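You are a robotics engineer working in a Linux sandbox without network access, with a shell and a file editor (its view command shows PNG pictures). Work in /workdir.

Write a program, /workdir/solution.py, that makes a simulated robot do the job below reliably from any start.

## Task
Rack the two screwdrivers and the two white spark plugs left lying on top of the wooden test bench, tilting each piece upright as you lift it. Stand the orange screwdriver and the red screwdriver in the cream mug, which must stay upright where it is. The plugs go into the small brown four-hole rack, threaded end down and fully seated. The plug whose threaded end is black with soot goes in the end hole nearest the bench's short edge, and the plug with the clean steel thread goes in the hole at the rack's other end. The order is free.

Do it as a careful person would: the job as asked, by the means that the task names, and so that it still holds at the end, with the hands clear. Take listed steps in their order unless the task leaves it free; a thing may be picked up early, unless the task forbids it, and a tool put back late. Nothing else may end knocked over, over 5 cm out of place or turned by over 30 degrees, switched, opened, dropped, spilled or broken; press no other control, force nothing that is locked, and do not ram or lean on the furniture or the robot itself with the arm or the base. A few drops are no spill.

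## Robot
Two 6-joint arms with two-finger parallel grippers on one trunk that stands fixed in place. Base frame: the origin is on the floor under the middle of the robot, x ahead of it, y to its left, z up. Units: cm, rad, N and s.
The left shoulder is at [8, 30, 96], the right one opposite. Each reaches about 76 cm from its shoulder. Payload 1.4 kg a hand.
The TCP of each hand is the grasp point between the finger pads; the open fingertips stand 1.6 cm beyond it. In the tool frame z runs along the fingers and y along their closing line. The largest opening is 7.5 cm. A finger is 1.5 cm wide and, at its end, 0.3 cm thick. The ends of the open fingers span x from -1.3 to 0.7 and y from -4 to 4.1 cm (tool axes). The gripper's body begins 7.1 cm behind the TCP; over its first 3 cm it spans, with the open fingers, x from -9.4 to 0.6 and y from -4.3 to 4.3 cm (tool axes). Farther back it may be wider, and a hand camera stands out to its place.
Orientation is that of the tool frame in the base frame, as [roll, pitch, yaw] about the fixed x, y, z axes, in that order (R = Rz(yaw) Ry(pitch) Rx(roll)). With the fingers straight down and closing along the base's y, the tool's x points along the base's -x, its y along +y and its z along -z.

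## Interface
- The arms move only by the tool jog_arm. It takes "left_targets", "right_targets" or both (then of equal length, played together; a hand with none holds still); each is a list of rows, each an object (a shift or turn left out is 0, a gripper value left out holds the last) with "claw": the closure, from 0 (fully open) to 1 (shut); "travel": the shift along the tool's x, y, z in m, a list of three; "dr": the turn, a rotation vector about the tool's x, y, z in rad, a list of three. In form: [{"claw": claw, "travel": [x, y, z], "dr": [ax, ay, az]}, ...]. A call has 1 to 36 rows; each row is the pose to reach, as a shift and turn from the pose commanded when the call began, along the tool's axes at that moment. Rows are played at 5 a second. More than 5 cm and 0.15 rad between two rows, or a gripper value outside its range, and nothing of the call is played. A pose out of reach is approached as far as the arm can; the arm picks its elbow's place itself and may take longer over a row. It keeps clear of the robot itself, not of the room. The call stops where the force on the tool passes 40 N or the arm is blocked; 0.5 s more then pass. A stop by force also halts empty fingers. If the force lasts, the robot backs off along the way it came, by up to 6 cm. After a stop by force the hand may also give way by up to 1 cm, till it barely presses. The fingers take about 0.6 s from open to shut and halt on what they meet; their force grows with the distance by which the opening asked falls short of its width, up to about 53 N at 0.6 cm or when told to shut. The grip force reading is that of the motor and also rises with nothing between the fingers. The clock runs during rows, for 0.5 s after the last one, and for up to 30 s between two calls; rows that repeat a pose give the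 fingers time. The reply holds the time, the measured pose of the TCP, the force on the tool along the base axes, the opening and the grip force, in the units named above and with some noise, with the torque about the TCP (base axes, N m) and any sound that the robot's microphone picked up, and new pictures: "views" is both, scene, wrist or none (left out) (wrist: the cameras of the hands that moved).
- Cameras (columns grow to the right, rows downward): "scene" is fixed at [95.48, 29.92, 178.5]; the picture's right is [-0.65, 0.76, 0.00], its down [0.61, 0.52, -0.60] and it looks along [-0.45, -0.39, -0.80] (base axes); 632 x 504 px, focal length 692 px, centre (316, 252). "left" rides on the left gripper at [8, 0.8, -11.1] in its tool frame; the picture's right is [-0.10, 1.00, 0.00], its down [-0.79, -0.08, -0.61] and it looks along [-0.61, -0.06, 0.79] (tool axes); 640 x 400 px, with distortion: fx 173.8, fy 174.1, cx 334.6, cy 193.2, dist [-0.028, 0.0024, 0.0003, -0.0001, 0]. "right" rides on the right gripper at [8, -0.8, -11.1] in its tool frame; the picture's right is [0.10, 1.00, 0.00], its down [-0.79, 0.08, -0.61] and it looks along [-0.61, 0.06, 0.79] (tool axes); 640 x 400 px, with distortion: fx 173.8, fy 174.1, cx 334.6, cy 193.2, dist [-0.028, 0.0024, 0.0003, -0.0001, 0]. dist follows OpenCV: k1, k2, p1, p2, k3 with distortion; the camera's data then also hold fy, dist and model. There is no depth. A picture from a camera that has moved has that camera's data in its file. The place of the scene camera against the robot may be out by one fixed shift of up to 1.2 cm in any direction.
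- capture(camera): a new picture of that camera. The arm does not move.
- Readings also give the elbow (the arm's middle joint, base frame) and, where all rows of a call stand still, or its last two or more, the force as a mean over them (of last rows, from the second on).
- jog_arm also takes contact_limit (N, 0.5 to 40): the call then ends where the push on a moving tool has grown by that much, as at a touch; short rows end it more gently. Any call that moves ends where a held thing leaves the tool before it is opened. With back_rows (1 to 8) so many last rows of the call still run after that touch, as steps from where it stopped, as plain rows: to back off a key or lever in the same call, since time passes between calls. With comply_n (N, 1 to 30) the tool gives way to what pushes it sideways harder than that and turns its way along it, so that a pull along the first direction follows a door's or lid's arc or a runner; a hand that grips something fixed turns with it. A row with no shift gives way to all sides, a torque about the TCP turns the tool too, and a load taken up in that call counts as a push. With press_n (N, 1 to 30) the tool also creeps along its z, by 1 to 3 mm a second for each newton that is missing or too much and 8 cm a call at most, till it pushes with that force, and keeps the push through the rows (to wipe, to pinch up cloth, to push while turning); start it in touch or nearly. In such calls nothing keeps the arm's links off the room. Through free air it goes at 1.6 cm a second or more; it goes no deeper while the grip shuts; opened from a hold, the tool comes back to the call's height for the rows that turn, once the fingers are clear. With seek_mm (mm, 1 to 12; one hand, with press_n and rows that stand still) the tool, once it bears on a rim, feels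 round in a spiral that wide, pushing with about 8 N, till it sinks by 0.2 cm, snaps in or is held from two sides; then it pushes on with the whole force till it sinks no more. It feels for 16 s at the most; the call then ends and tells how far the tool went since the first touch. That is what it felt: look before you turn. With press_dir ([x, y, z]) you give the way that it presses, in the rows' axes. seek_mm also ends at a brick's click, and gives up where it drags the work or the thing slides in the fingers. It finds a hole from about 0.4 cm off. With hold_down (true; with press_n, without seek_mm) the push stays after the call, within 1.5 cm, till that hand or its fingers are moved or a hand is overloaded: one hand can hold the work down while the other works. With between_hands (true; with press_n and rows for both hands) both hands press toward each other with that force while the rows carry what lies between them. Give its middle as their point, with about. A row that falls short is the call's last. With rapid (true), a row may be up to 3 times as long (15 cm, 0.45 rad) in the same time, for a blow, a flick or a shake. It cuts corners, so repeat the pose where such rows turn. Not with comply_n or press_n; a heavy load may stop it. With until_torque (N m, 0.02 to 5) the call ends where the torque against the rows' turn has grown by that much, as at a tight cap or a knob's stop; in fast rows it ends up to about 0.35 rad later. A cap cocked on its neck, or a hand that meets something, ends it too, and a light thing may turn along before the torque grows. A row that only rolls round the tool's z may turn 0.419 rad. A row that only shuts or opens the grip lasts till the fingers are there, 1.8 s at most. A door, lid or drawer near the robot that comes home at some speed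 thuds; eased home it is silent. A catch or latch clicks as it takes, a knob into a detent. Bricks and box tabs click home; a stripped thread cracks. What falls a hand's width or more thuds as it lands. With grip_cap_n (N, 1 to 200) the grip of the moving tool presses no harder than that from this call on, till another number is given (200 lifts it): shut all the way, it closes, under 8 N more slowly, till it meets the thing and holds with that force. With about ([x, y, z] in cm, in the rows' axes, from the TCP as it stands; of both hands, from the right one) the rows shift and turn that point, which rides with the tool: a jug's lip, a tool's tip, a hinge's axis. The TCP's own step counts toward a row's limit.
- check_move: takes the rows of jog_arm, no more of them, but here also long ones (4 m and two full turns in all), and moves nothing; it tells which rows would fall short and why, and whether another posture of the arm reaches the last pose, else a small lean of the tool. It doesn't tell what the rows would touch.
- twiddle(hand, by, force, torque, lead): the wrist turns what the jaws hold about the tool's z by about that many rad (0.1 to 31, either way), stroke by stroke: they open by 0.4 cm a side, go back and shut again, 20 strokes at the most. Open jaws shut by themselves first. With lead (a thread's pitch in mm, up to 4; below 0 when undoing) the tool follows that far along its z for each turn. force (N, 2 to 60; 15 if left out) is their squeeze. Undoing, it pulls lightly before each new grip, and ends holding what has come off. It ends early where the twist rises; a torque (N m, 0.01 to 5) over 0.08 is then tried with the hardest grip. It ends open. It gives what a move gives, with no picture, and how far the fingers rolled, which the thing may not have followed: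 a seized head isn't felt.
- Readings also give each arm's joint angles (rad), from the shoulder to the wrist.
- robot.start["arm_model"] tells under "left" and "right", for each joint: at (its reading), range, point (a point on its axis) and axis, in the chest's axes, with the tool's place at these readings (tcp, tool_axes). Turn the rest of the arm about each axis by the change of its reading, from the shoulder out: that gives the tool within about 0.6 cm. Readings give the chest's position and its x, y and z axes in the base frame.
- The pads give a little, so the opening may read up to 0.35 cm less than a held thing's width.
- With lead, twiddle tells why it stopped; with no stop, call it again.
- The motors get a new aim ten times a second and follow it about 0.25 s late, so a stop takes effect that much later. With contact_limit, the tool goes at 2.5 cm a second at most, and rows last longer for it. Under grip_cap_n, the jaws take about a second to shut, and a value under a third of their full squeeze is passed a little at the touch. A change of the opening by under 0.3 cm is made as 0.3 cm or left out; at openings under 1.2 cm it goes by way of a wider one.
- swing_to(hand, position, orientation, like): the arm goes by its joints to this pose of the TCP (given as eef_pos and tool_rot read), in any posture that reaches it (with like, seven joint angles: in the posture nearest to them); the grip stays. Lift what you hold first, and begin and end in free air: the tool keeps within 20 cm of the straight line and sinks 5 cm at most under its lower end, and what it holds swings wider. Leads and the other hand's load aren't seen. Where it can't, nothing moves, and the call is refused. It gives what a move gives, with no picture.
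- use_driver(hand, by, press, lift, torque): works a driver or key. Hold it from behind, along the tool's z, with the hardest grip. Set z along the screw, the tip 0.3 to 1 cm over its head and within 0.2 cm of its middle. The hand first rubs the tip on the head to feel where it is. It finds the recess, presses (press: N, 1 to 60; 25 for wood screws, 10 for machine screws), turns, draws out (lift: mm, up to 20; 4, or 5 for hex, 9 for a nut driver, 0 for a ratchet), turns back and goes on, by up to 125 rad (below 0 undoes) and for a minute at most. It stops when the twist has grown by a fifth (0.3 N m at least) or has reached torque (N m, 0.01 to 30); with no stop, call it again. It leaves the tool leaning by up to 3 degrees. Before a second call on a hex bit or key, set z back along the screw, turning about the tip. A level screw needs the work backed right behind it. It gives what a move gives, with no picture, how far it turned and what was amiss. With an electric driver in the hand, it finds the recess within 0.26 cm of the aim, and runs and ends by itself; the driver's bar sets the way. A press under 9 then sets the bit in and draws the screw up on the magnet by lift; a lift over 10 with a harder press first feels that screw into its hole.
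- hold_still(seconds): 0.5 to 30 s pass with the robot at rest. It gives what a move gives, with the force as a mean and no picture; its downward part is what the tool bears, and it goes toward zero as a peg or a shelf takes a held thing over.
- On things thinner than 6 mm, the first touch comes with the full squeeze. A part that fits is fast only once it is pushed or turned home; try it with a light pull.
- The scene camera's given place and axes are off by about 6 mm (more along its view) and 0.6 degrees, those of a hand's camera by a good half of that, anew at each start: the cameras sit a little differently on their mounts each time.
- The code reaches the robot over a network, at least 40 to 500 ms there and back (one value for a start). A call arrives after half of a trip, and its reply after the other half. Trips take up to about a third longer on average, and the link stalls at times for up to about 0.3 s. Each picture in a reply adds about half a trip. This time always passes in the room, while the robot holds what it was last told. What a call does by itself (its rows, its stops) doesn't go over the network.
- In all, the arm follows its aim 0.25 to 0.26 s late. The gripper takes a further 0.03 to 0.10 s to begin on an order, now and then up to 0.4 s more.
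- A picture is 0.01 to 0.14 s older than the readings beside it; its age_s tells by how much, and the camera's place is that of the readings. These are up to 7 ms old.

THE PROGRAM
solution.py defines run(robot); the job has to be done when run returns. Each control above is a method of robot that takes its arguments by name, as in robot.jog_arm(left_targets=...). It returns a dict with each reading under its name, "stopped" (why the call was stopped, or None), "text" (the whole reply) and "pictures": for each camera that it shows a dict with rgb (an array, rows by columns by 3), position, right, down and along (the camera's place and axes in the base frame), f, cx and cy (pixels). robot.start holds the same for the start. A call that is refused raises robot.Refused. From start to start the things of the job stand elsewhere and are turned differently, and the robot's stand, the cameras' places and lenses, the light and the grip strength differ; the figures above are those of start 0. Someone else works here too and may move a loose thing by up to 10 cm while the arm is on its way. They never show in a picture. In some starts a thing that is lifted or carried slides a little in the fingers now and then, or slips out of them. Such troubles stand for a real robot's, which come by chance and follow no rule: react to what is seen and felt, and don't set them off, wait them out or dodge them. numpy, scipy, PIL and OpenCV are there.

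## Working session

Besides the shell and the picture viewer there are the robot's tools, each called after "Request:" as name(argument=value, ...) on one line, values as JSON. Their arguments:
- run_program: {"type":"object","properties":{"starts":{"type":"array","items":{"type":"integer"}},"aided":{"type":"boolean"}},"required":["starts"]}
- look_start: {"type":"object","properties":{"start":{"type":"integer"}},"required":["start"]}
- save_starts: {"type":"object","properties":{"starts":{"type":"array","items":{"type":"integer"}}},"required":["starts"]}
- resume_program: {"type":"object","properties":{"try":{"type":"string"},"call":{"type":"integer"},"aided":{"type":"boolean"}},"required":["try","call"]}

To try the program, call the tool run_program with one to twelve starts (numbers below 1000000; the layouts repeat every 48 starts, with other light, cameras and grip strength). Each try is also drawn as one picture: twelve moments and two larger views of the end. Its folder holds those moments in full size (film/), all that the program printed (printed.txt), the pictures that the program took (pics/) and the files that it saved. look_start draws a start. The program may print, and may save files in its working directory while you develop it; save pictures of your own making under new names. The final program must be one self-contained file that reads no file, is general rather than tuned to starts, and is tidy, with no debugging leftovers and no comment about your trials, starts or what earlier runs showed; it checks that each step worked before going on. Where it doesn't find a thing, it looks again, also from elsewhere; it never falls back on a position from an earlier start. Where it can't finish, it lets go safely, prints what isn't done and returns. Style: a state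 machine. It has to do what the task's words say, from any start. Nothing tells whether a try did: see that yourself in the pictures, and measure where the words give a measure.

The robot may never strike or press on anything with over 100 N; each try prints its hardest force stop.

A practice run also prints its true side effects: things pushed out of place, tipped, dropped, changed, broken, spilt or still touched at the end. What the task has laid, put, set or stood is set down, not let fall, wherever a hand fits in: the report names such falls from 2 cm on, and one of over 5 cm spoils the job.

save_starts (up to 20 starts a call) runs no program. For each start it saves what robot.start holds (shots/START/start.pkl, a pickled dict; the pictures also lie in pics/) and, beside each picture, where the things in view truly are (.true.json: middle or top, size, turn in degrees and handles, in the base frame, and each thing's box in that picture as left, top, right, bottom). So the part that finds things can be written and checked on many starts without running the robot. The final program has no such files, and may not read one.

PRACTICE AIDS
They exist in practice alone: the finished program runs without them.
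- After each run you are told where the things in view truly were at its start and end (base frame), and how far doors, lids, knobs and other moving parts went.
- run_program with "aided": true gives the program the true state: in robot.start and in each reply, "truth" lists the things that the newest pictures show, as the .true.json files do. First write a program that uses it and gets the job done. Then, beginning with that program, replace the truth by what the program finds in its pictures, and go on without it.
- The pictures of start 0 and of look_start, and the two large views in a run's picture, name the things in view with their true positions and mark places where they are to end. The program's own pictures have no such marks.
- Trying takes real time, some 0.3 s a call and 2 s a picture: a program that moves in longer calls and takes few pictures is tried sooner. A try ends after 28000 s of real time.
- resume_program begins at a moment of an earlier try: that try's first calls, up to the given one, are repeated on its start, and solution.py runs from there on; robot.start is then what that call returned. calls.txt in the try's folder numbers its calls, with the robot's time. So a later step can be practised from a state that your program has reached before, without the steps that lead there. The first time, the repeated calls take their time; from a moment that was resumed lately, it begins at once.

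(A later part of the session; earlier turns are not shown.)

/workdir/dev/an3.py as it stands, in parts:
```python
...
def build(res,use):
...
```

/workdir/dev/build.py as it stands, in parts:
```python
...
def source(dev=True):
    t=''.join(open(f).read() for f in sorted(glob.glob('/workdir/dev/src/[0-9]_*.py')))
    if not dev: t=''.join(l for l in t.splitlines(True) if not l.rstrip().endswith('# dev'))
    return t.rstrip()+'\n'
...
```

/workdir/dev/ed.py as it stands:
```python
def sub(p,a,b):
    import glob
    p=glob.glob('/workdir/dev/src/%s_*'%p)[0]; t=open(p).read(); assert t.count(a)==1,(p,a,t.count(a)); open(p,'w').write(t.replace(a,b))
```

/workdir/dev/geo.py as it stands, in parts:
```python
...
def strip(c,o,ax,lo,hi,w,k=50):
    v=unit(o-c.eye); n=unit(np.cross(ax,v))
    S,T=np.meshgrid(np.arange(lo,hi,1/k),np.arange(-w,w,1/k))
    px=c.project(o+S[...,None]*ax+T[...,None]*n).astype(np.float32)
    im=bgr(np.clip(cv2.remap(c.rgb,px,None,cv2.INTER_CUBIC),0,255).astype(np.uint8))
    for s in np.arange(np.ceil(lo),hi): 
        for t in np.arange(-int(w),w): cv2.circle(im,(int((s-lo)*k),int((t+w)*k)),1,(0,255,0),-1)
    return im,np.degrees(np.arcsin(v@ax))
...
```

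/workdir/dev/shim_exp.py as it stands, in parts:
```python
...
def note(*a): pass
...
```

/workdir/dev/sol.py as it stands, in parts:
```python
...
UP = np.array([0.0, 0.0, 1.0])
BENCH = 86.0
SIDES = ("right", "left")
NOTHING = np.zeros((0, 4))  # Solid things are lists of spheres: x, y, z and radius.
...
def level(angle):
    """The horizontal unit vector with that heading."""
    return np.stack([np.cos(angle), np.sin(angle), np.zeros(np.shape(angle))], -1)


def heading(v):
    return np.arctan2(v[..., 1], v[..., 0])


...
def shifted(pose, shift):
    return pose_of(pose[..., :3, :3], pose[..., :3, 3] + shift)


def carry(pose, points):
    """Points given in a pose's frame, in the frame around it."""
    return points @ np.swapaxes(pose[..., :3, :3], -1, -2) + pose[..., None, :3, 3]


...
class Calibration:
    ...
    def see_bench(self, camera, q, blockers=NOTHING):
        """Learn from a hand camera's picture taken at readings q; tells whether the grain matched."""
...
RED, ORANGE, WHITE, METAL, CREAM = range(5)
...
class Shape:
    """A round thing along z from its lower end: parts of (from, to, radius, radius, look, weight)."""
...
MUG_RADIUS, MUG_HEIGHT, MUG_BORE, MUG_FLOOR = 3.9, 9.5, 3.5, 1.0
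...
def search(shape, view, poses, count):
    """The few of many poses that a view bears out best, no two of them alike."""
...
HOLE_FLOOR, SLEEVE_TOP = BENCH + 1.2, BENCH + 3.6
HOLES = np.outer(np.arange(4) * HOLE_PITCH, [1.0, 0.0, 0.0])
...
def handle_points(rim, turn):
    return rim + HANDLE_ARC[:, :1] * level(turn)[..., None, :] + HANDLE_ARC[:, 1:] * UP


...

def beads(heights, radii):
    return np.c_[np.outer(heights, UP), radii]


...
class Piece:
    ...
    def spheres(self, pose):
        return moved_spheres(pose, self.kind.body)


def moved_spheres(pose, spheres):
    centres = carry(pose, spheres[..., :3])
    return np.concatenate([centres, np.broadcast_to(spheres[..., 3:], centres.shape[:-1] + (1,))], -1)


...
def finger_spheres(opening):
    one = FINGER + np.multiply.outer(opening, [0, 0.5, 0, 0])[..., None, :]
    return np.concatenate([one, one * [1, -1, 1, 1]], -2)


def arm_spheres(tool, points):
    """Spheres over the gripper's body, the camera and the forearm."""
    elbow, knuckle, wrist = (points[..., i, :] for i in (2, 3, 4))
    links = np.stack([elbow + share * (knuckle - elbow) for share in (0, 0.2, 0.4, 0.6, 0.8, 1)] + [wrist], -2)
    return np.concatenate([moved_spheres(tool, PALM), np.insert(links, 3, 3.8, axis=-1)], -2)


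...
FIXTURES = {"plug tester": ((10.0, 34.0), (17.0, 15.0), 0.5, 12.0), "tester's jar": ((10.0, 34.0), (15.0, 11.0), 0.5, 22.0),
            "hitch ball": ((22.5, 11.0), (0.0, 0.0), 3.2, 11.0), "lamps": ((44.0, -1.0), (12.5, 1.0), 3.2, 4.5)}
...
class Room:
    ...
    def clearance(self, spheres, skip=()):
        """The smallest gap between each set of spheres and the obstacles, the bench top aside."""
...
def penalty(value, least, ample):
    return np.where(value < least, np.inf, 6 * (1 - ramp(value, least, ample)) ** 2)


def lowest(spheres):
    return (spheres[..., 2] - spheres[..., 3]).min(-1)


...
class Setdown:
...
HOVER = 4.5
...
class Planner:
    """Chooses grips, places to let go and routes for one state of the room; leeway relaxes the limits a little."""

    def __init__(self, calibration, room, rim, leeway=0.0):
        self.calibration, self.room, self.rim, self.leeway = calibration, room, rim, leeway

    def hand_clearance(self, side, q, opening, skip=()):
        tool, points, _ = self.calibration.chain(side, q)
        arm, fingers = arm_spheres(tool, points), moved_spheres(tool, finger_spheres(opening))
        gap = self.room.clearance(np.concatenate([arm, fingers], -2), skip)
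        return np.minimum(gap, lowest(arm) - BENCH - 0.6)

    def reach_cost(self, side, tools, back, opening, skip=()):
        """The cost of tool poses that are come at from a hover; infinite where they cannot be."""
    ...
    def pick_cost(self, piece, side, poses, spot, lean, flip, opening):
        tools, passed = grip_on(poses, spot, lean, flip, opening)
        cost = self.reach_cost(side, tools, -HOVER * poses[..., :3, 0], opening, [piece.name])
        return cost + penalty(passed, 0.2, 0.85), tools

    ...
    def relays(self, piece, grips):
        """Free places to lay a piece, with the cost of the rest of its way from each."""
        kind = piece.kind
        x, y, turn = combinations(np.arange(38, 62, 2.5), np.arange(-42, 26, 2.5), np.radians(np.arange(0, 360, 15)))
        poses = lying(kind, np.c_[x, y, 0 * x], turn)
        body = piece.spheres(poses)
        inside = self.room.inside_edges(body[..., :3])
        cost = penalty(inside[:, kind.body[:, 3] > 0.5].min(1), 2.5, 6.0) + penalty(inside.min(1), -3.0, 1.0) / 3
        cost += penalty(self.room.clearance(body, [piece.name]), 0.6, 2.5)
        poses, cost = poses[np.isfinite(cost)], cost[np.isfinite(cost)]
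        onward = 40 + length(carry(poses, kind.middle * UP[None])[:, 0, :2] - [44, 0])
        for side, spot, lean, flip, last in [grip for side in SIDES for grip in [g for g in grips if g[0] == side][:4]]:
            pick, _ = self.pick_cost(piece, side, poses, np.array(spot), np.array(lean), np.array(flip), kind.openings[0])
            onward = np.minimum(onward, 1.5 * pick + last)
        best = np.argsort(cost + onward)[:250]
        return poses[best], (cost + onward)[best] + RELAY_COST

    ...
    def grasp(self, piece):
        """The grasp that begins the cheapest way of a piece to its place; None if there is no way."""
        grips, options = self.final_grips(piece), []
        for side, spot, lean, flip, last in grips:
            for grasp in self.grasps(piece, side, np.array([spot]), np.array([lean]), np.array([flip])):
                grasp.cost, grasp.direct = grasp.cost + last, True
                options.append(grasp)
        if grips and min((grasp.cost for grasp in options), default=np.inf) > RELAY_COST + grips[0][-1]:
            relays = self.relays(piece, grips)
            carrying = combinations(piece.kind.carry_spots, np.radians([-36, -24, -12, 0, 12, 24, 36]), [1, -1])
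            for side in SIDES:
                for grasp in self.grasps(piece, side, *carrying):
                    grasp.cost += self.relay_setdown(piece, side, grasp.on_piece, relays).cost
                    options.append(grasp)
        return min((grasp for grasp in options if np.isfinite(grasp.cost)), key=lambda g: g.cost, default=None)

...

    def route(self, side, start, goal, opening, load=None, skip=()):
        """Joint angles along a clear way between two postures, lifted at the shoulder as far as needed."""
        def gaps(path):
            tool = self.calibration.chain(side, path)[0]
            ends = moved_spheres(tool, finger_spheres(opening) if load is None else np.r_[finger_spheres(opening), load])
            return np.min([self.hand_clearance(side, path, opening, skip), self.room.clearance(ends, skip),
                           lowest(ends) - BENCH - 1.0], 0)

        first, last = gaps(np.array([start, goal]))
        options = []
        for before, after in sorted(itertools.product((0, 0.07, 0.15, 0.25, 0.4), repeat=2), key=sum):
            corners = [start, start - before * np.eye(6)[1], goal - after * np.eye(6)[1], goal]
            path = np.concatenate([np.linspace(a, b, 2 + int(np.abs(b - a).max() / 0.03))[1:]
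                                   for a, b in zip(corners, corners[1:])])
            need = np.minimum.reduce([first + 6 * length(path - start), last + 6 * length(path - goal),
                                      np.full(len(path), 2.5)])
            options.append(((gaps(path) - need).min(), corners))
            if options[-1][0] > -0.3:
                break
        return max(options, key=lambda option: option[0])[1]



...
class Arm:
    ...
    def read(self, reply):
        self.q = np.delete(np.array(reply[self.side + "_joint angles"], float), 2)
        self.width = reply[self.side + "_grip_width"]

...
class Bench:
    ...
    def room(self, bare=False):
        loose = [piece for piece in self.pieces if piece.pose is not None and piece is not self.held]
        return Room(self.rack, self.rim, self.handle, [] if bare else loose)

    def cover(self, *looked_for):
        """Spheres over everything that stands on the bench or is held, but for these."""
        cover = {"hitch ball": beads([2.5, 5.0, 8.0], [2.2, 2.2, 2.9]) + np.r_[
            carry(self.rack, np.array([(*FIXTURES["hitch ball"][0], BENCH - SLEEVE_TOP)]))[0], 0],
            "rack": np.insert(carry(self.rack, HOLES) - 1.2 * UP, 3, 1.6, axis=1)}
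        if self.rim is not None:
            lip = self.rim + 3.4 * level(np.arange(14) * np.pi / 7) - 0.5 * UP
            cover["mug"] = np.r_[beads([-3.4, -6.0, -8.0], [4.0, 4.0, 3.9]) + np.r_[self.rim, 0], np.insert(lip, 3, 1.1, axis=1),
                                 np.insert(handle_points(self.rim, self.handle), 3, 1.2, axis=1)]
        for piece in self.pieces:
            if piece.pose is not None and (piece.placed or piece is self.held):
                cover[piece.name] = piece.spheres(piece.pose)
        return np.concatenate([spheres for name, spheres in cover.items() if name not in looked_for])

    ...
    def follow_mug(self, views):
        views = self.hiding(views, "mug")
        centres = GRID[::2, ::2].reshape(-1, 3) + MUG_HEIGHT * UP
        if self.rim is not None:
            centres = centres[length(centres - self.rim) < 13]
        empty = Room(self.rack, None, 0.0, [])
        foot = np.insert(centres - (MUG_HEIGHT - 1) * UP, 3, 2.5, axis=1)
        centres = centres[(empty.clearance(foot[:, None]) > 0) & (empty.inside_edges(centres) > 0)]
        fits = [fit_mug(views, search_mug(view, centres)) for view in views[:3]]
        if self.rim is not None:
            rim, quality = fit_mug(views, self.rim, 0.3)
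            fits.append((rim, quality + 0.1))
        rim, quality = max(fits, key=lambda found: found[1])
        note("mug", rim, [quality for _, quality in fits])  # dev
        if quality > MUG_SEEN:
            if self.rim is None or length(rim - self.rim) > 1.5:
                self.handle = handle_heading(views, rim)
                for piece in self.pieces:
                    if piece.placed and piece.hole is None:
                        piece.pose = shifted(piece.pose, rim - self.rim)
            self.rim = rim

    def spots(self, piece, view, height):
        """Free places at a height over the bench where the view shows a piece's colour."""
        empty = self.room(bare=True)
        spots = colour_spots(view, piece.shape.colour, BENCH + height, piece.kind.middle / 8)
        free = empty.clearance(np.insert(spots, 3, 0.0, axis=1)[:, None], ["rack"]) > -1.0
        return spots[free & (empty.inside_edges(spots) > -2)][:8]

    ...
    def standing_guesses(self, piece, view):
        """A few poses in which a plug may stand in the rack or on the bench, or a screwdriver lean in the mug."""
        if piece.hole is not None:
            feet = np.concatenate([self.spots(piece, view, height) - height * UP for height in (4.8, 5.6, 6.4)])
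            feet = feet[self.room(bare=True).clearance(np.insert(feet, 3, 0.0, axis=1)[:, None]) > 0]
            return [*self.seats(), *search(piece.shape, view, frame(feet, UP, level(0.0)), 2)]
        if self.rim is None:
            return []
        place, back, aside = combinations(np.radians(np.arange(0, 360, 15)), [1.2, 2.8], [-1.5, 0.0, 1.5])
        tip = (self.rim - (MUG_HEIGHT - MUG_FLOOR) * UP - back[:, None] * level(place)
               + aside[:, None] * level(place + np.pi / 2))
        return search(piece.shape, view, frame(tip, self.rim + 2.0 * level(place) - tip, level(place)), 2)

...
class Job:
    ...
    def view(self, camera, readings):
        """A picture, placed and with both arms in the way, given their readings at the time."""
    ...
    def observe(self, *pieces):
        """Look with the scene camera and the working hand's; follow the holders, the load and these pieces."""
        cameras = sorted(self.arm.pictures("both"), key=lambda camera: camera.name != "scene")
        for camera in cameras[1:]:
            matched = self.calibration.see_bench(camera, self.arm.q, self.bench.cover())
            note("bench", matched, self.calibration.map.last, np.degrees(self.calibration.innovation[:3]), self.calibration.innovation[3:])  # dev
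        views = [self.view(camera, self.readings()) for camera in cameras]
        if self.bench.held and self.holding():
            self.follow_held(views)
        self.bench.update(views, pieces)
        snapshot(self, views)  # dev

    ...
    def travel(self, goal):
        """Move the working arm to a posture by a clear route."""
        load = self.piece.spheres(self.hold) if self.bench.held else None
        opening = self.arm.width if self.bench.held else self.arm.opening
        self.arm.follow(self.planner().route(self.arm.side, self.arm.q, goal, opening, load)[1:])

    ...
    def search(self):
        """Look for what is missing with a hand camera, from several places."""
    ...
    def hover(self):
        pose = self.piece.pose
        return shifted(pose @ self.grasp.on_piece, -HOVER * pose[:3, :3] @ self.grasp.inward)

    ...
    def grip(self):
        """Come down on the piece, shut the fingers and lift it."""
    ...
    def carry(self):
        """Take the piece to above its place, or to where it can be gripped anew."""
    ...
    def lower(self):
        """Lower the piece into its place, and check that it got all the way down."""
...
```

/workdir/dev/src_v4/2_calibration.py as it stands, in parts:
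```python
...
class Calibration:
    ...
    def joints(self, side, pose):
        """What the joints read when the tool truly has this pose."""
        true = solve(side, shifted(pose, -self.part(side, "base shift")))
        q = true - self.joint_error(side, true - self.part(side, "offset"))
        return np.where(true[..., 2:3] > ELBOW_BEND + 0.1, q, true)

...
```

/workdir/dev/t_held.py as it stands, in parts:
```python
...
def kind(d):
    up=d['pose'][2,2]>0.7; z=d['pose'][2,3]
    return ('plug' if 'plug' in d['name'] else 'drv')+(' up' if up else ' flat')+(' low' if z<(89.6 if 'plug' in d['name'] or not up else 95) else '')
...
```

```bash
cd /workdir/dev; cat > /tmp/e.py <<'E'
import sys; sys.path.insert(0,'/workdir/dev')
from ed import sub
sub('7','''            lift = piece.pose[:3, :3] @ self.grasp.lift
            self.origin = Setdown(0.0, self.tool() @ self.hold, lift, self.grasp.opening, False)
''','''            lift = piece.pose[:3, :3] @ self.grasp.lift
            self.origin = self.tool(), lift
''')
sub('7','''    def above_setdown(self):
        return shifted(self.setdown.pose, self.setdown.back) @ np.linalg.inv(self.hold)

''','')
sub('7','''    def target(self):
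        """The point that the place of letting go is tied to."""
        if not self.setdown.final:
            return np.zeros(3)
        return self.bench.rim if self.piece.hole is None else carry(self.bench.rack, HOLES)[self.piece.hole]

''','')
sub('7','''    def hover(self):
        pose = self.piece.pose
        return shifted(pose @ self.grasp.on_piece, -HOVER * pose[:3, :3] @ self.grasp.inward)

''','')
sub('7','''    def seating(self):
''','''    def above_piece(self):
        pose = self.piece.pose
        return shifted(pose @ self.grasp.on_piece, -HOVER * pose[:3, :3] @ self.grasp.inward)

    def above_setdown(self):
        return shifted(self.setdown.pose, self.setdown.back) @ np.linalg.inv(self.hold)

    def way_back(self):
        """A setdown with the hand where it took the piece, or higher if the piece now hangs lower."""
        tool, lift = self.origin
        sunk = max(BENCH - 0.3 - lowest(self.piece.spheres(tool @ self.hold)), 0.0)
        return Setdown(0.0, shifted(tool @ self.hold, sunk * UP), lift, self.grasp.opening, False)

    def target(self):
        """The point that the place of letting go is tied to."""
        if not self.setdown.final:
            return np.zeros(3)
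        return self.bench.rim if self.piece.hole is None else carry(self.bench.rack, HOLES)[self.piece.hole]

    def seating(self):
''')
sub('7','self.joints(self.hover())','self.joints(self.above_piece())')
sub('7','piece, hover = self.piece, self.hover()','piece, hover = self.piece, self.above_piece()')
sub('7','''            self.setdown = self.origin
        note(''','''            self.setdown = self.way_back()
        note(''')
sub('7','''                self.setdown = self.origin
                self.travel''','''                self.setdown = self.way_back()
                self.travel''')
E
python /tmp/e.py; python build.py; cat build.py; cat src/2_calibration.py
```

```text
import glob,sys,re
def source(dev=True):
    t=''.join(open(f).read() for f in sorted(glob.glob('/workdir/dev/src/[0-9]_*.py')))
    if not dev: t=''.join(l for l in t.splitlines(True) if not l.rstrip().endswith('# dev'))
    return t.rstrip()+'\n'
open('/workdir/dev/sol.py','w').write(source())
if __name__=='__main__':
    mode=sys.argv[1] if len(sys.argv)>1 else 'none'
    if mode=='final': open('/workdir/solution.py','w').write(source(False))
    elif mode!='none': open('/workdir/solution.py','w').write(source()+'\n\n'+open(f'/workdir/dev/shim_{mode}.py').read())
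# ----------------------------------------------------------------------------------------------
# Cameras and their calibration
# ----------------------------------------------------------------------------------------------

class Camera:
    """A picture with the lens and the pose it was taken from."""

    def __init__(self, name, picture):
        self.name, self.rgb = name, np.asarray(picture["rgb"])[..., :3].astype(np.float32)
        self.pose = frame(np.array(picture["position"], float), np.array(picture["along"], float),
                          np.array(picture["right"], float))
        self.focal = np.array([picture["f"], picture.get("fy", picture["f"])], float)
        self.centre = np.array([picture["cx"], picture["cy"]], float)
        self.distortion = np.array(picture.get("dist", np.zeros(5)), float)

    @property
    def eye(self):
        return self.pose[:3, 3]

    def at(self, pose):
        moved = copy.copy(self)
        moved.pose = pose
        return moved

    def distort(self, flat):
        k1, k2, p1, p2, k3 = self.distortion
        r2 = dot(flat, flat)[..., None]
        tangential = np.array([p2, p1])
        return flat * (1 + r2 * (k1 + r2 * (k2 + r2 * k3)) + 2 * dot(flat, tangential)[..., None]) + r2 * tangential

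    def project(self, points):
        local = (points - self.eye) @ self.pose[:3, :3]
        flat = np.clip(local[..., :2] / np.maximum(local[..., 2:], 1e-3), -3, 3)
        return self.distort(flat) * self.focal + self.centre

    def rays(self, pixels):
        seen = (np.asarray(pixels, float) - self.centre) / self.focal
        flat = seen
        for _ in range(8):
            flat = flat + seen - self.distort(flat)
        return np.concatenate([flat, np.ones_like(flat[..., :1])], -1) @ self.pose[:3, :3].T

    def on_plane(self, pixels, height):
        rays = self.rays(pixels)
        return self.eye + rays * (height - self.eye[2]) / np.minimum(rays[..., 2:], -1e-3)

    def frames(self, points):
        """Which points fall within the picture."""
        pixels = self.project(points)
        inside = ((pixels > 1) & (pixels < np.array(self.rgb.shape[1::-1]) - 2)).all(-1)
        return inside & (unit(points - self.eye) @ self.pose[:3, 2] > 0.4)

    def shows(self, points):
        """Which points fall within the picture and well clear of the camera's own hand."""
        across, down = np.moveaxis((self.project(points) - self.centre) / self.focal, -1, 0)
        hand = (down > -0.2) & (np.abs(across) < np.minimum(0.55 + 0.9 * down, 0.85))
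        return self.frames(points) & ~(hand & (self.name != "scene"))


def unblocked(eye, points, spheres):
    """Which points have none of these spheres between them and the eye."""
    centres = spheres[:, :3] - eye
    nearest = unit(points - eye) @ centres.T
    along = np.clip(nearest, 0, length(points - eye)[..., None])
    return (dot(centres, centres) - 2 * along * nearest + along ** 2 > spheres[:, 3] ** 2).all(-1)


def blur(image, sigma):
    return cv2.GaussianBlur(image, (0, 0), sigma)


def sample(image, pixels):
    """Image values at (column, row) positions of any array shape."""
    flat = np.asarray(pixels, np.float32).reshape(-1, 2)
    padded = np.resize(flat, (-(-len(flat) // 1024), 1024, 2))
    values = cv2.remap(image, padded, None, cv2.INTER_LINEAR)
    return values.reshape((-1,) + image.shape[2:])[:len(flat)].reshape(np.shape(pixels)[:-1] + image.shape[2:])


CELL = 0.2
GRID = np.stack(combinations(np.arange(30, 100, CELL), np.arange(-55, 40, CELL), [BENCH]), -1)
GRID = GRID.reshape(round(70 / CELL), -1, 3)
GRAIN_BANDS = ((0.8, 3.0), (0.4, 1.5), (0.17, 0.8))
GRAIN_WEIGHTS = np.array([(0.6, 1.0), (1.0, 0.8), (1.0, 0.3)])


def cell_of(points):
    """The (column, row) of places in images laid over GRID."""
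    return (points[..., 1::-1] - GRID[0, 0, 1::-1]) / CELL


def grain(camera, blockers=NOTHING):
    """The wood's pattern in brightness and hue, and its weight, over GRID; from coarse to fine."""
    pixels = camera.project(GRID)
    distance = length(GRID - camera.eye)
    depth = (GRID - camera.eye) @ camera.pose[:3, 2]
    footprint = distance * np.abs(depth) / (camera.eye[2] - BENCH) / camera.focal[0] + 1e-6
    soften = np.clip(CELL / footprint / 3 - 0.3, 0, 1)[..., None].astype(np.float32)
    top = sample(camera.rgb, pixels) * (1 - soften) + sample(blur(camera.rgb, 1.3), pixels) * soften
    logs = np.log(top + 4)
    light, smooth = logs.mean(2), blur(logs, 1.0)
    warm, yellow = smooth[..., 0] - smooth[..., 1], smooth[..., 1] - smooth[..., 2]
    wood = camera.shows(GRID) & (top.max(2) < 250) & (smooth.mean(2) > 3.6)
    wood &= (warm > 0.08) & (warm < 0.5) & (yellow > 0.08) & (yellow < 0.65)
    wood[wood] = unblocked(camera.eye, GRID[wood], blockers)
    edges = np.hypot(*np.gradient(blur(light, 0.8))) > 0.075
    wood &= cv2.dilate(edges.astype(np.uint8), np.ones((5, 5))) == 0
    wood = cv2.morphologyEx(wood.astype(np.uint8), cv2.MORPH_OPEN, np.ones((7, 7)))
    wood = cv2.erode(wood, np.ones((3, 3))).astype(np.float32)
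    channels = np.dstack([light, logs[..., 0] - logs[..., 2]])

    def mean(values, width):
        return blur(values * wood[..., None], width / CELL) / (blur(wood, width / CELL)[..., None] + 1e-4)

    layers = []
    for fine, coarse in GRAIN_BANDS:
        band = (mean(channels, fine) - mean(channels, coarse)) * wood[..., None]
        band = np.clip(band / np.sqrt(mean(band * band, 2.5 * coarse) + 0.004 ** 2), -2.5, 2.5)
        weight = wood * np.clip(1.5 - footprint / (3.5 * fine), 0, 1)
        layers.append(np.dstack([band, weight]).astype(np.float32))
    return layers


def nudged(pose, step):
    """Camera poses after a small turn about the eye and a shift, both along the base axes."""
    return pose_of(turn_of(step[..., :3]) @ pose[..., :3, :3], pose[..., :3, 3] + step[..., 3:])


def nudge_between(start, end):
    return np.concatenate([rotvec_of(end[..., :3, :3] @ start[:3, :3].T), end[..., :3, 3] - start[:3, 3]], -1)


class BenchMap:
    """The wood grain as the scene camera shows it; hand cameras find their pose against it."""

    def __init__(self, camera):
        self.camera = camera
        self.layers = []
        for layer in grain(camera):
            inner = cv2.erode((layer[..., 2] > 0).astype(np.uint8), np.ones((3, 3)))[..., None]
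            slopes = np.dstack(np.gradient(layer[..., :2], CELL, axis=(0, 1))) * inner
            self.layers.append((layer, slopes.astype(np.float32)))
        self.place(camera.pose)

    def place(self, scene_pose):
        """Take a better pose of the scene camera into account."""
        corners = GRID[[0, 0, -1, -1], [0, -1, 0, -1]]
        cells = cell_of(self.camera.on_plane(self.camera.at(scene_pose).project(corners), BENCH))
        self.warp = cv2.getPerspectiveTransform(corners[:, :2].astype(np.float32), cells.astype(np.float32))
        self.eye = scene_pose[:3, 3]

    def compare(self, band, patch, poses, with_scene=False):
        """For each pose: the correlation, its significance and the normal equations for a nudge."""
        rays, seen, weight, share = patch
        rays = rays @ np.swapaxes(poses[:, :3, :3], 1, 2)
        rays *= (BENCH - poses[:, None, 2:3, 3]) / np.minimum(rays[..., 2:], -0.3)
        points = poses[:, None, :3, 3] + rays
        cells = cv2.perspectiveTransform(np.ascontiguousarray(points[..., :2]), self.warp)
        known, slopes = (sample(image, cells) for image in self.layers[band])
        weight = (weight * known[..., 2] * share)[..., None] * GRAIN_WEIGHTS[band]
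        known = known[..., :2]
        match = (weight * seen * known).sum((1, 2)) / np.sqrt(
            (weight * seen ** 2).sum((1, 2)) * (weight * known ** 2).sum((1, 2)) + 1e-9)

        def sensitivity(ray):
            gx, gy = slopes[..., :2], slopes[..., 2:]
            gz = -(gx * ray[..., 0:1] + gy * ray[..., 1:2]) / np.minimum(ray[..., 2:], -1e-3)
            slope = np.stack([gx, gy, gz], -1)
            return np.concatenate([np.cross(ray[:, :, None], slope), slope], -1).reshape(len(poses), -1, 6)

        jacobian = sensitivity(rays)
        if with_scene:
            jacobian = np.concatenate([jacobian, -sensitivity(points - self.eye)], -1)
        gain = np.clip(match, 0.3, 1)[:, None, None]
        error = (seen - gain * known).reshape(len(poses), -1, 1)
        weighted = jacobian * (weight.reshape(error.shape) / (1 + error ** 2 / 4))
        information = 0.8 * gain * np.swapaxes(weighted, 1, 2) @ jacobian
        return match, match * np.sqrt(weight.sum((1, 2))), information, (weighted * error).sum(1)

    @staticmethod
    def patch(camera, layers, band, count):
        """Some of the wood that a camera sees: its rays, pattern, weights and independent share."""
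        values = layers[band].reshape(-1, 3)
        usable = np.flatnonzero(values[:, 2] > 0.2)
        if len(usable) < 400:
            return None
        chosen = np.random.default_rng(0).choice(usable, min(count, len(usable)), replace=False)
        rays = (GRID.reshape(-1, 3)[chosen] - camera.eye) @ camera.pose[:3, :3]
        share = len(usable) * (CELL / (5 * GRAIN_BANDS[band][0])) ** 2 / len(chosen)
        return rays, values[chosen, :2], values[chosen, 2], share

    def locate(self, camera, covariance, blockers, significant):
        """The pose that fits a picture and what it tells of both cameras' nudges; None if none fits."""
        prior = np.linalg.inv(covariance)
        lost = np.trace(covariance[:3, :3]) > 0.03 ** 2
        steps = np.random.default_rng(1).multivariate_normal(np.zeros(6), covariance, 60 if lost else 8)
        steps[0] = 0
        poses = nudged(camera.pose, steps)
        layers, laid_from = grain(camera, blockers), camera
        for band, count, keep in ((0, 500, 14), (1, 1500, 4), (2, 4000, 1), (2, 8000, 1))[0 if lost else 1:]:
            if lost and len(poses) == 1:
                laid_from = camera.at(poses[0])
                layers = grain(laid_from, blockers)
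            patch = self.patch(laid_from, layers, band, count)
            if patch is None:
                return None
            for _ in range(8):
                _, significance, information, pull = self.compare(band, patch, poses)
                off = nudge_between(camera.pose, poses)
                poses = nudged(poses, np.linalg.solve(information + prior, (pull - off @ prior)[..., None])[..., 0])
            poses = poses[np.argsort(dot(off @ prior, off) - significance * np.abs(significance))[:keep]]
        match, significance, information, pull = self.compare(2, patch, poses, with_scene=True)
        self.last = (match[0], significance[0])  # dev
        if match[0] < 0.42 or significance[0] < significant:
            return None
        return poses[0], information[0], pull[0]


FINGER_BACK = np.array([(0.56, 4.06, 1.48), (0.55, 4.13, 1.17), (0.54, 4.33, 0.15), (0.53, 4.50, -0.88),
                        (0.51, 4.89, -1.91), (0.50, 5.35, -2.94), (0.49, 5.80, -3.97), (0.47, 6.24, -4.99)])
FINGER_BELLY = np.array([(-0.86, 3.86, 1.48), (-1.19, 3.86, 1.07), (-2.00, 3.86, 0.25), (-2.67, 3.86, -0.78),
                         (-3.36, 3.86, -1.81), (-3.99, 3.86, -2.83)])


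def finger_shift(camera, light):
    """How far a hand camera sits from its stated place, told by the outline of the open fingers.

    The camera's pose is in the tool frame, and light is the log brightness with the bench behind.
    """
    def contrast(shifts):
        total = 0
        for mirror, (edge, outward) in itertools.product((1, -1), ((FINGER_BACK, 1), (FINGER_BELLY, -1))):
            corners = camera.project(edge * [1, mirror, 1] - shifts[:, None])
            steps = np.diff(corners, axis=1)
            normals = unit(steps)[..., ::-1] * [1, -1] * mirror * outward
            for part in (0.17, 0.5, 0.83):
                pixels = corners[:, :-1] + part * steps
                total = total + (sample(image, pixels + normals) - sample(image, pixels - normals)).sum(1)
        return total

    shift = np.zeros(3)
    for sigma, spread in ((2.0, 0.4), (0.7, 0.1)):
        image = blur(light, sigma)
        shift, _ = climb(contrast, shift, [spread] * 3, count=240)
    return shift


class Calibration:
    """A Kalman filter for the scene camera's pose and for what the arms' readings leave out."""

    PARTS = {"offset": [0.03] * 6, "sag": [0.012] * 6, "play": [0.003] * 6,
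             "camera turn": [0.006] * 3, "camera shift": [0.35] * 3, "base shift": [0.15] * 3}
    SCENE_SPREAD = [0.008] * 3 + [1.0] * 3
    PICTURE_NOISE = np.diag([0.001] * 3 + [0.04] * 3 + [0.0] * 6) ** 2
    FAR_OFF = np.diag([0.04] * 3 + [1.0] * 3) ** 2

    def __init__(self, scene, mounts):
        self.map, self.mounts = BenchMap(scene), mounts
        spread, self.index = list(self.SCENE_SPREAD), {}
        for side, (part, sigmas) in itertools.product(SIDES, self.PARTS.items()):
            self.index[side, part] = np.arange(len(sigmas)) + len(spread)
            spread += sigmas
        self.state, self.covariance = np.zeros(len(spread)), np.diag(spread) ** 2
        self.seen_at = {side: np.zeros(6) for side in SIDES}

    def part(self, side, name):
        return self.state[self.index[side, name]]

    def scene_pose(self):
        return nudged(self.map.camera.pose, self.state[:6])

    def freeze_scene(self):
        """Keep the scene camera's pose from now on, so that places once measured stay valid."""
        self.absorb(np.eye(6, len(self.state)), np.diag(1e4 / np.diag(self.covariance)[:6]), np.zeros(6))

    def play_left(self, side, q):
        """The share of the joints' play that still holds this far from the last picture."""
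        return np.exp(-length(q - self.seen_at[side]) / 0.8)

    def joint_error(self, side, q):
        return (self.part(side, "offset") + self.part(side, "sag") * joint_load(side, q)
                + self.part(side, "play") * self.play_left(side, q)[..., None])

    def chain(self, side, q):
        """The true chain of an arm whose joints read q."""
        tool, points, axes = chain(side, q + self.joint_error(side, q))
        shift = self.part(side, "base shift")
        return shifted(tool, shift), points + shift, axes

    def joints(self, side, pose):
        """What the joints read when the tool truly has this pose."""
        true = solve(side, shifted(pose, -self.part(side, "base shift")))
        q = true - self.joint_error(side, true - self.part(side, "offset"))
        return np.where(true[..., 2:3] > ELBOW_BEND + 0.1, q, true)

    def camera_pose(self, side, q):
        """A hand camera's true pose, and how a change of the state would nudge it."""
        tool, points, axes = self.chain(side, q)
        mount = np.concatenate([self.part(side, "camera turn"), self.part(side, "camera shift")])
        pose = tool @ nudged(self.mounts[side], mount)
        joints = np.hstack([axes, np.cross(axes, pose[:3, 3] - points)]).T
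        turned, nothing = tool[:3, :3], np.zeros((3, 3))
        effects = {"offset": joints, "sag": joints * joint_load(side, q), "play": joints,
                   "camera turn": np.vstack([turned, nothing]), "camera shift": np.vstack([nothing, turned]),
                   "base shift": np.vstack([nothing, np.eye(3)])}
        jacobian = np.zeros((6, len(self.state)))
        for part, effect in effects.items():
            jacobian[:, self.index[side, part]] = effect
        return pose, jacobian

    def absorb(self, jacobian, information, pull):
        spread = self.covariance @ jacobian.T
        gain = spread @ np.linalg.inv(np.eye(len(pull)) + information @ jacobian @ spread)
        self.state = self.state + gain @ pull
        self.covariance = self.covariance - gain @ information @ spread.T
        self.covariance = (self.covariance + self.covariance.T) / 2

    def see_fingers(self, cameras):
        side = cameras[0].name
        light = np.mean([np.log(camera.rgb[..., 0] + 20) for camera in cameras], 0)
        shift = finger_shift(cameras[0].at(self.mounts[side]), light)
        jacobian = np.zeros((3, len(self.state)))
        jacobian[:, self.index[side, "camera shift"]] = np.eye(3)
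        jacobian[:, self.index[side, "camera turn"]] = skew(self.mounts[side][:3, 3] + UP)
        information = np.eye(3) / 0.05 ** 2
        self.absorb(jacobian, information, information @ (shift - jacobian @ self.state))

    def see_bench(self, camera, q, blockers=NOTHING):
        """Learn from a hand camera's picture taken at readings q; tells whether the grain matched."""
        side = camera.name
        play, kept = self.index[side, "play"], self.play_left(side, q)
        self.state[play] *= kept
        self.covariance[play] *= kept
        self.covariance[:, play] *= kept
        self.covariance[play, play] += (1 - kept ** 2) * np.square(self.PARTS["play"])
        self.seen_at[side] = q
        expected, jacobian = self.camera_pose(side, q)
        doubt = jacobian @ self.covariance @ jacobian.T + self.PICTURE_NOISE[:6, :6] + self.covariance[:6, :6]
        found = (self.map.locate(camera.at(expected), 2 * doubt, blockers, 6)
                 or self.map.locate(camera.at(expected), 2 * doubt + self.FAR_OFF, blockers, 14))
        if found is None:
            return False
        pose, information, pull = found
        off = nudge_between(expected, pose)
        self.innovation = off  # dev
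        if off @ np.linalg.solve(doubt, off) > 30:
            self.covariance[play, play] += max(0.012, length(off[:3])) ** 2
        pull = pull + information[:, :6] @ off
        soften = np.linalg.inv(np.eye(12) + information @ self.PICTURE_NOISE)
        self.absorb(np.vstack([jacobian, np.eye(6, len(self.state))]), soften @ information, soften @ pull)
        self.map.place(self.scene_pose())
        return True
```

```bash
cd /workdir/dev; python - <<'E'
import build
t=build.source(False)
for i,l in enumerate(t.splitlines(),1):
    if len(l)>120: print(i,len(l),l)
import re
print(len(t.splitlines()))
L=t.splitlines()
for i,l in enumerate(L):
    if l.startswith('# ----') and L[i+2].startswith('# ----'):
        print(i,[L[j]=='' for j in (i-3,i-2,i-1)],L[i+1])
import ast
tree=ast.parse(t)
names=set(re.findall(r'[A-Za-z_][A-Za-z_0-9]*',t))
for n in names:
    if len(re.findall(r'\b'+n+r'\b',t))==1 and (re.search(r'def '+n+r'\b',t) or re.search(r'^'+n+r'\b',t,re.M) or n.isupper() or re.search(r'self\.'+n+r'\b',t)): print('once',n)
E
python -m pyflakes sol.py 2>&1 | head -3
```

```text
602 122         self.height, self.radius, self.other, self.angle, self.outward, look, self.weight, part = np.array(limbs + ends).T
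641 121 PLUG = Shape([(0.1, 2.0, 0.69, 0.69, METAL, 1.0), (2.0, 3.0, 0.95, 0.95, METAL, 1.0), (3.0, 4.0, 1.15, 1.15, METAL, 0.6),
801 123     wall = centres[:, None] + MUG_RADIUS * level(heading(view.camera.eye - centres)[:, None] + around) - down[:, None] * UP
935 124 FIXTURES = {"plug tester": ((10.0, 34.0), (17.0, 15.0), 0.5, 12.0), "tester's jar": ((10.0, 34.0), (15.0, 11.0), 0.5, 22.0),
1144 122             pick, _ = self.pick_cost(piece, side, poses, np.array(spot), np.array(lean), np.array(flip), kind.openings[0])
1162 125         cost = cost + penalty(-drop, -1.6, -0.2) + self.reach_cost(side, poses @ on_piece, HOVER * UP, opening, [piece.name])
1216 121             ends = moved_spheres(tool, finger_spheres(opening) if load is None else np.r_[finger_spheres(opening), load])
1373 129             cover["mug"] = np.r_[beads([-3.4, -6.0, -8.0], [4.0, 4.0, 3.9]) + np.r_[self.rim, 0], np.insert(lip, 3, 1.1, axis=1),
1948
23 [False, True, True] # Geometry
112 [False, True, True] # Arm kinematics
183 [False, True, True] # Cameras and their calibration
535 [False, True, True] # Finding things in pictures
859 [False, True, True] # The pieces, the room around them, and planning
1234 [True, True, True] # Moving an arm
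1331 [False, False, True] # Keeping track of the bench
1535 [False, False, True] # The state machine
once INTER_LINEAR
once MORPH_OPEN
python3.13: No module named pyflakes
```

```bash
cd /workdir/dev; cat > /tmp/e.py <<'E'
import sys,glob; sys.path.insert(0,'/workdir/dev')
from ed import sub
sub('3','''        self.height, self.radius, self.other, self.angle, self.outward, look, self.weight, part = np.array(limbs + ends).T
''','''        columns = np.array(limbs + ends).T
        self.height, self.radius, self.other, self.angle, self.outward, look, self.weight, part = columns
''')
sub('3','''PLUG = Shape([(0.1, 2.0, 0.69, 0.69, METAL, 1.0), (2.0, 3.0, 0.95, 0.95, METAL, 1.0), (3.0, 4.0, 1.15, 1.15, METAL, 0.6),
              (4.0, 7.3, 0.69, 0.48, WHITE, 1.3), (7.3, 8.25, 0.26, 0.26, METAL, 0.5)], 0.5)
''','''PLUG = Shape([(0.1, 2.0, 0.69, 0.69, METAL, 1.0), (2.0, 3.0, 0.95, 0.95, METAL, 1.0),
              (3.0, 4.0, 1.15, 1.15, METAL, 0.6), (4.0, 7.3, 0.69, 0.48, WHITE, 1.3),
              (7.3, 8.25, 0.26, 0.26, METAL, 0.5)], 0.5)
''')
sub('3','''    wall = centres[:, None] + MUG_RADIUS * level(heading(view.camera.eye - centres)[:, None] + around) - down[:, None] * UP
''','''    facing = level(heading(view.camera.eye - centres)[:, None] + around)
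    wall = centres[:, None] + MUG_RADIUS * facing - down[:, None] * UP
''')
sub('4','''FIXTURES = {"plug tester": ((10.0, 34.0), (17.0, 15.0), 0.5, 12.0), "tester's jar": ((10.0, 34.0), (15.0, 11.0), 0.5, 22.0),
            "hitch ball": ((22.5, 11.0), (0.0, 0.0), 3.2, 11.0), "lamps": ((44.0, -1.0), (12.5, 1.0), 3.2, 4.5)}
''','''FIXTURES = {"plug tester": ((10.0, 34.0), (17.0, 15.0), 0.5, 12.0),
            "tester's jar": ((10.0, 34.0), (15.0, 11.0), 0.5, 22.0),
            "hitch ball": ((22.5, 11.0), (0.0, 0.0), 3.2, 11.0),
            "lamps": ((44.0, -1.0), (12.5, 1.0), 3.2, 4.5)}
''')
sub('4','''        for side, spot, lean, flip, last in [grip for side in SIDES for grip in [g for g in grips if g[0] == side][:4]]:
            pick, _ = self.pick_cost(piece, side, poses, np.array(spot), np.array(lean), np.array(flip), kind.openings[0])
            onward = np.minimum(onward, 1.5 * pick + last)
''','''        for side in SIDES:
            for _, *grip, last in [grip for grip in grips if grip[0] == side][:4]:
                pick, _ = self.pick_cost(piece, side, poses, *map(np.array, grip), kind.openings[0])
                onward = np.minimum(onward, 1.5 * pick + last)
''')
sub('4','''        cost = cost + penalty(-drop, -1.6, -0.2) + self.reach_cost(side, poses @ on_piece, HOVER * UP, opening, [piece.name])
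''','''        cost += penalty(-drop, -1.6, -0.2) + self.reach_cost(side, poses @ on_piece, HOVER * UP, opening, [piece.name])
''')
sub('4','''    def route(self, side, start, goal, opening, load=None, skip=()):''','''    def route(self, side, start, goal, opening, load):''')
sub('4','''            ends = moved_spheres(tool, finger_spheres(opening) if load is None else np.r_[finger_spheres(opening), load])
            return np.min([self.hand_clearance(side, path, opening, skip), self.room.clearance(ends, skip),
''','''            ends = moved_spheres(tool, np.r_[finger_spheres(opening), load])
            return np.min([self.hand_clearance(side, path, opening), self.room.clearance(ends),
''')
sub('7','''if self.bench.held else None
''','''if self.bench.held else NOTHING
''')
sub('6','''        cover = {"hitch ball": beads([2.5, 5.0, 8.0], [2.2, 2.2, 2.9]) + np.r_[
            carry(self.rack, np.array([(*FIXTURES["hitch ball"][0], BENCH - SLEEVE_TOP)]))[0], 0],
            "rack": np.insert(carry(self.rack, HOLES) - 1.2 * UP, 3, 1.6, axis=1)}
        if self.rim is not None:
            lip = self.rim + 3.4 * level(np.arange(14) * np.pi / 7) - 0.5 * UP
            cover["mug"] = np.r_[beads([-3.4, -6.0, -8.0], [4.0, 4.0, 3.9]) + np.r_[self.rim, 0], np.insert(lip, 3, 1.1, axis=1),
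                                 np.insert(handle_points(self.rim, self.handle), 3, 1.2, axis=1)]
''','''        hitch = carry(self.rack, np.array([(*FIXTURES["hitch ball"][0], BENCH - SLEEVE_TOP)]))
        cover = {"hitch ball": balls(hitch + np.outer([2.5, 5.0, 8.0], UP), [2.2, 2.2, 2.9]),
                 "rack": balls(carry(self.rack, HOLES) - 1.2 * UP, 1.6)}
        if self.rim is not None:
            lip = self.rim + 3.4 * level(np.arange(14) * np.pi / 7) - 0.5 * UP
            cover["mug"] = np.r_[balls(self.rim - np.outer([3.4, 6.0, 8.0], UP), [4.0, 4.0, 3.9]), balls(lip, 1.1),
                                 balls(handle_points(self.rim, self.handle), 1.2)]
''')
sub('6','''np.insert(centres - (MUG_HEIGHT - 1) * UP, 3, 2.5, axis=1)''','''balls(centres - (MUG_HEIGHT - 1) * UP, 2.5)''')
sub('6','''np.insert(spots, 3, 0.0, axis=1)''','''balls(spots, 0.0)''')
sub('6','''np.insert(feet, 3, 0.0, axis=1)''','''balls(feet, 0.0)''')
sub('4','''np.insert(links, 3, 3.8, axis=-1)''','''balls(links, 3.8)''')
sub('4','''def beads(heights, radii):
    return np.c_[np.outer(heights, UP), radii]
''','''def balls(centres, radii):
    return np.concatenate([centres, np.broadcast_to(radii, centres.shape[:-1])[..., None]], -1)


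def beads(heights, radii):
    return balls(np.outer(heights, UP), radii)
''')
sub('4','''    centres = carry(pose, spheres[..., :3])
    return np.concatenate([centres, np.broadcast_to(spheres[..., 3:], centres.shape[:-1] + (1,))], -1)
''','''    return balls(carry(pose, spheres[..., :3]), spheres[..., 3])
''')
sub('7','''            matched = self.calibration.see_bench(camera, self.arm.q, self.bench.cover())
            note("bench", matched, self''','''            self.calibration.map.last = None  # dev
            self.calibration.see_bench(camera, self.arm.q, self.bench.cover())
            note("bench", self''')
sub('4','''    """Chooses grips, places to let go and routes for one state of the room; leeway relaxes the limits a little."""''','''    """Chooses grips, places to let go and routes for one state of the room; leeway eases its limits a little."""''')
for f in sorted(glob.glob('/workdir/dev/src/[0-9]_*.py')):
    t=open(f).read().strip('\n')+'\n\n\n'; open(f,'w').write(t)
E
python /tmp/e.py; python build.py dev; python - <<'E'
import sys; sys.path.insert(0,'/workdir/dev')
import build
t=build.source(False)
print([ (i,len(l)) for i,l in enumerate(t.splitlines(),1) if len(l)>120], 'note' in t, 'snapshot' in t)
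compile(t,'x','exec')
E
cat t_plan.py | head -30; time python t_plan.py 20 32 34
```

```text
[] False False
import build,time,sys
from sol import *
from cam import truth,shot
from t_col import tpose
from t_cal import mounts
np.set_printoptions(suppress=True,linewidth=200,precision=2)
st=shot(0); C=Calibration(Camera('scene',st['pictures']['scene']),mounts(st))
for s in SIDES: C.state[C.index[s,'offset'][3]]=0.04
def dry(s,bias,only=False,scatter=0):
    T=truth(s); g=lambda n:[t for t in T if t['name']==n]; rng=np.random.default_rng(s)
    f=g('fouled spark plug')[0]; rack=frame(np.array(f['centre'])*[1,1,0]+[4.5,16.1,SLEEVE_TOP],UP,level(0.))
    m=g('mug')[0]; rim=tpose(m)[:3,3]+MUG_HEIGHT*UP; hd=np.radians(m['yaw'])
    P=[Piece('sd%d'%i,SCREWDRIVER,DRIVERS[i],None,tpose(t)) for i,t in enumerate(g('short screwdriver'))]+[Piece('clean',SPARK_PLUG,PLUG,3,tpose(g('spare spark plug')[0])),Piece('soot',SPARK_PLUG,PLUG,0,tpose(f))]
    out=[];t0=time.time(); base=min(ARM_BASE.values(),key=lambda b:length(b-rim))
    for step in range(12):
        todo=[p for p in P if not p.placed]
        if not todo or only and P[0].placed and P[1].placed: break
        pl=Planner(C,Room(rack,rim,hd,P),rim); opts=[]
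        for p in todo:
            gr=pl.grasp(p)
            if gr: opts.append((gr.cost+bias[p.name[:2]],p,gr))
            if gr and gr.cost<16 and p.name!='sd0': break
        if not opts:
            out.append('STUCK '+str([p.name for p in todo]))
            if P[0].placed!=P[1].placed and sum('STUCK' in o for o in out)<2: P[0].placed=P[1].placed=False; continue
            break
        _,p,gr=min(opts,key=lambda o:o[0]); sd=pl.final_setdown(p,gr.side,gr.on_piece); x=''
        if not sd.cost<25:
            sd=pl.relay_setdown(p,gr.side,gr.on_piece,pl.relays(p,pl.final_grips(p)))
            mid=carry(sd.pose,p.kind.middle*UP[None])[0]; p.pose=lying(p.kind,mid,heading(-sd.pose[:3,2]))
32 D76 sd0>R 10/10 | sd0!R 1/1 dir70 l25 | sd1>R 15/15 | sd1!R 6/6 dir-64 l17 7s
34 D74 sd0>R 9/9 | sd0!R 0/0 dir98 l25 | sd1>R 11/11 | sd1!L 2/2 dir-66 l9 8s
real	0m17.898s
user	0m15.802s
sys	0m0.836s
```

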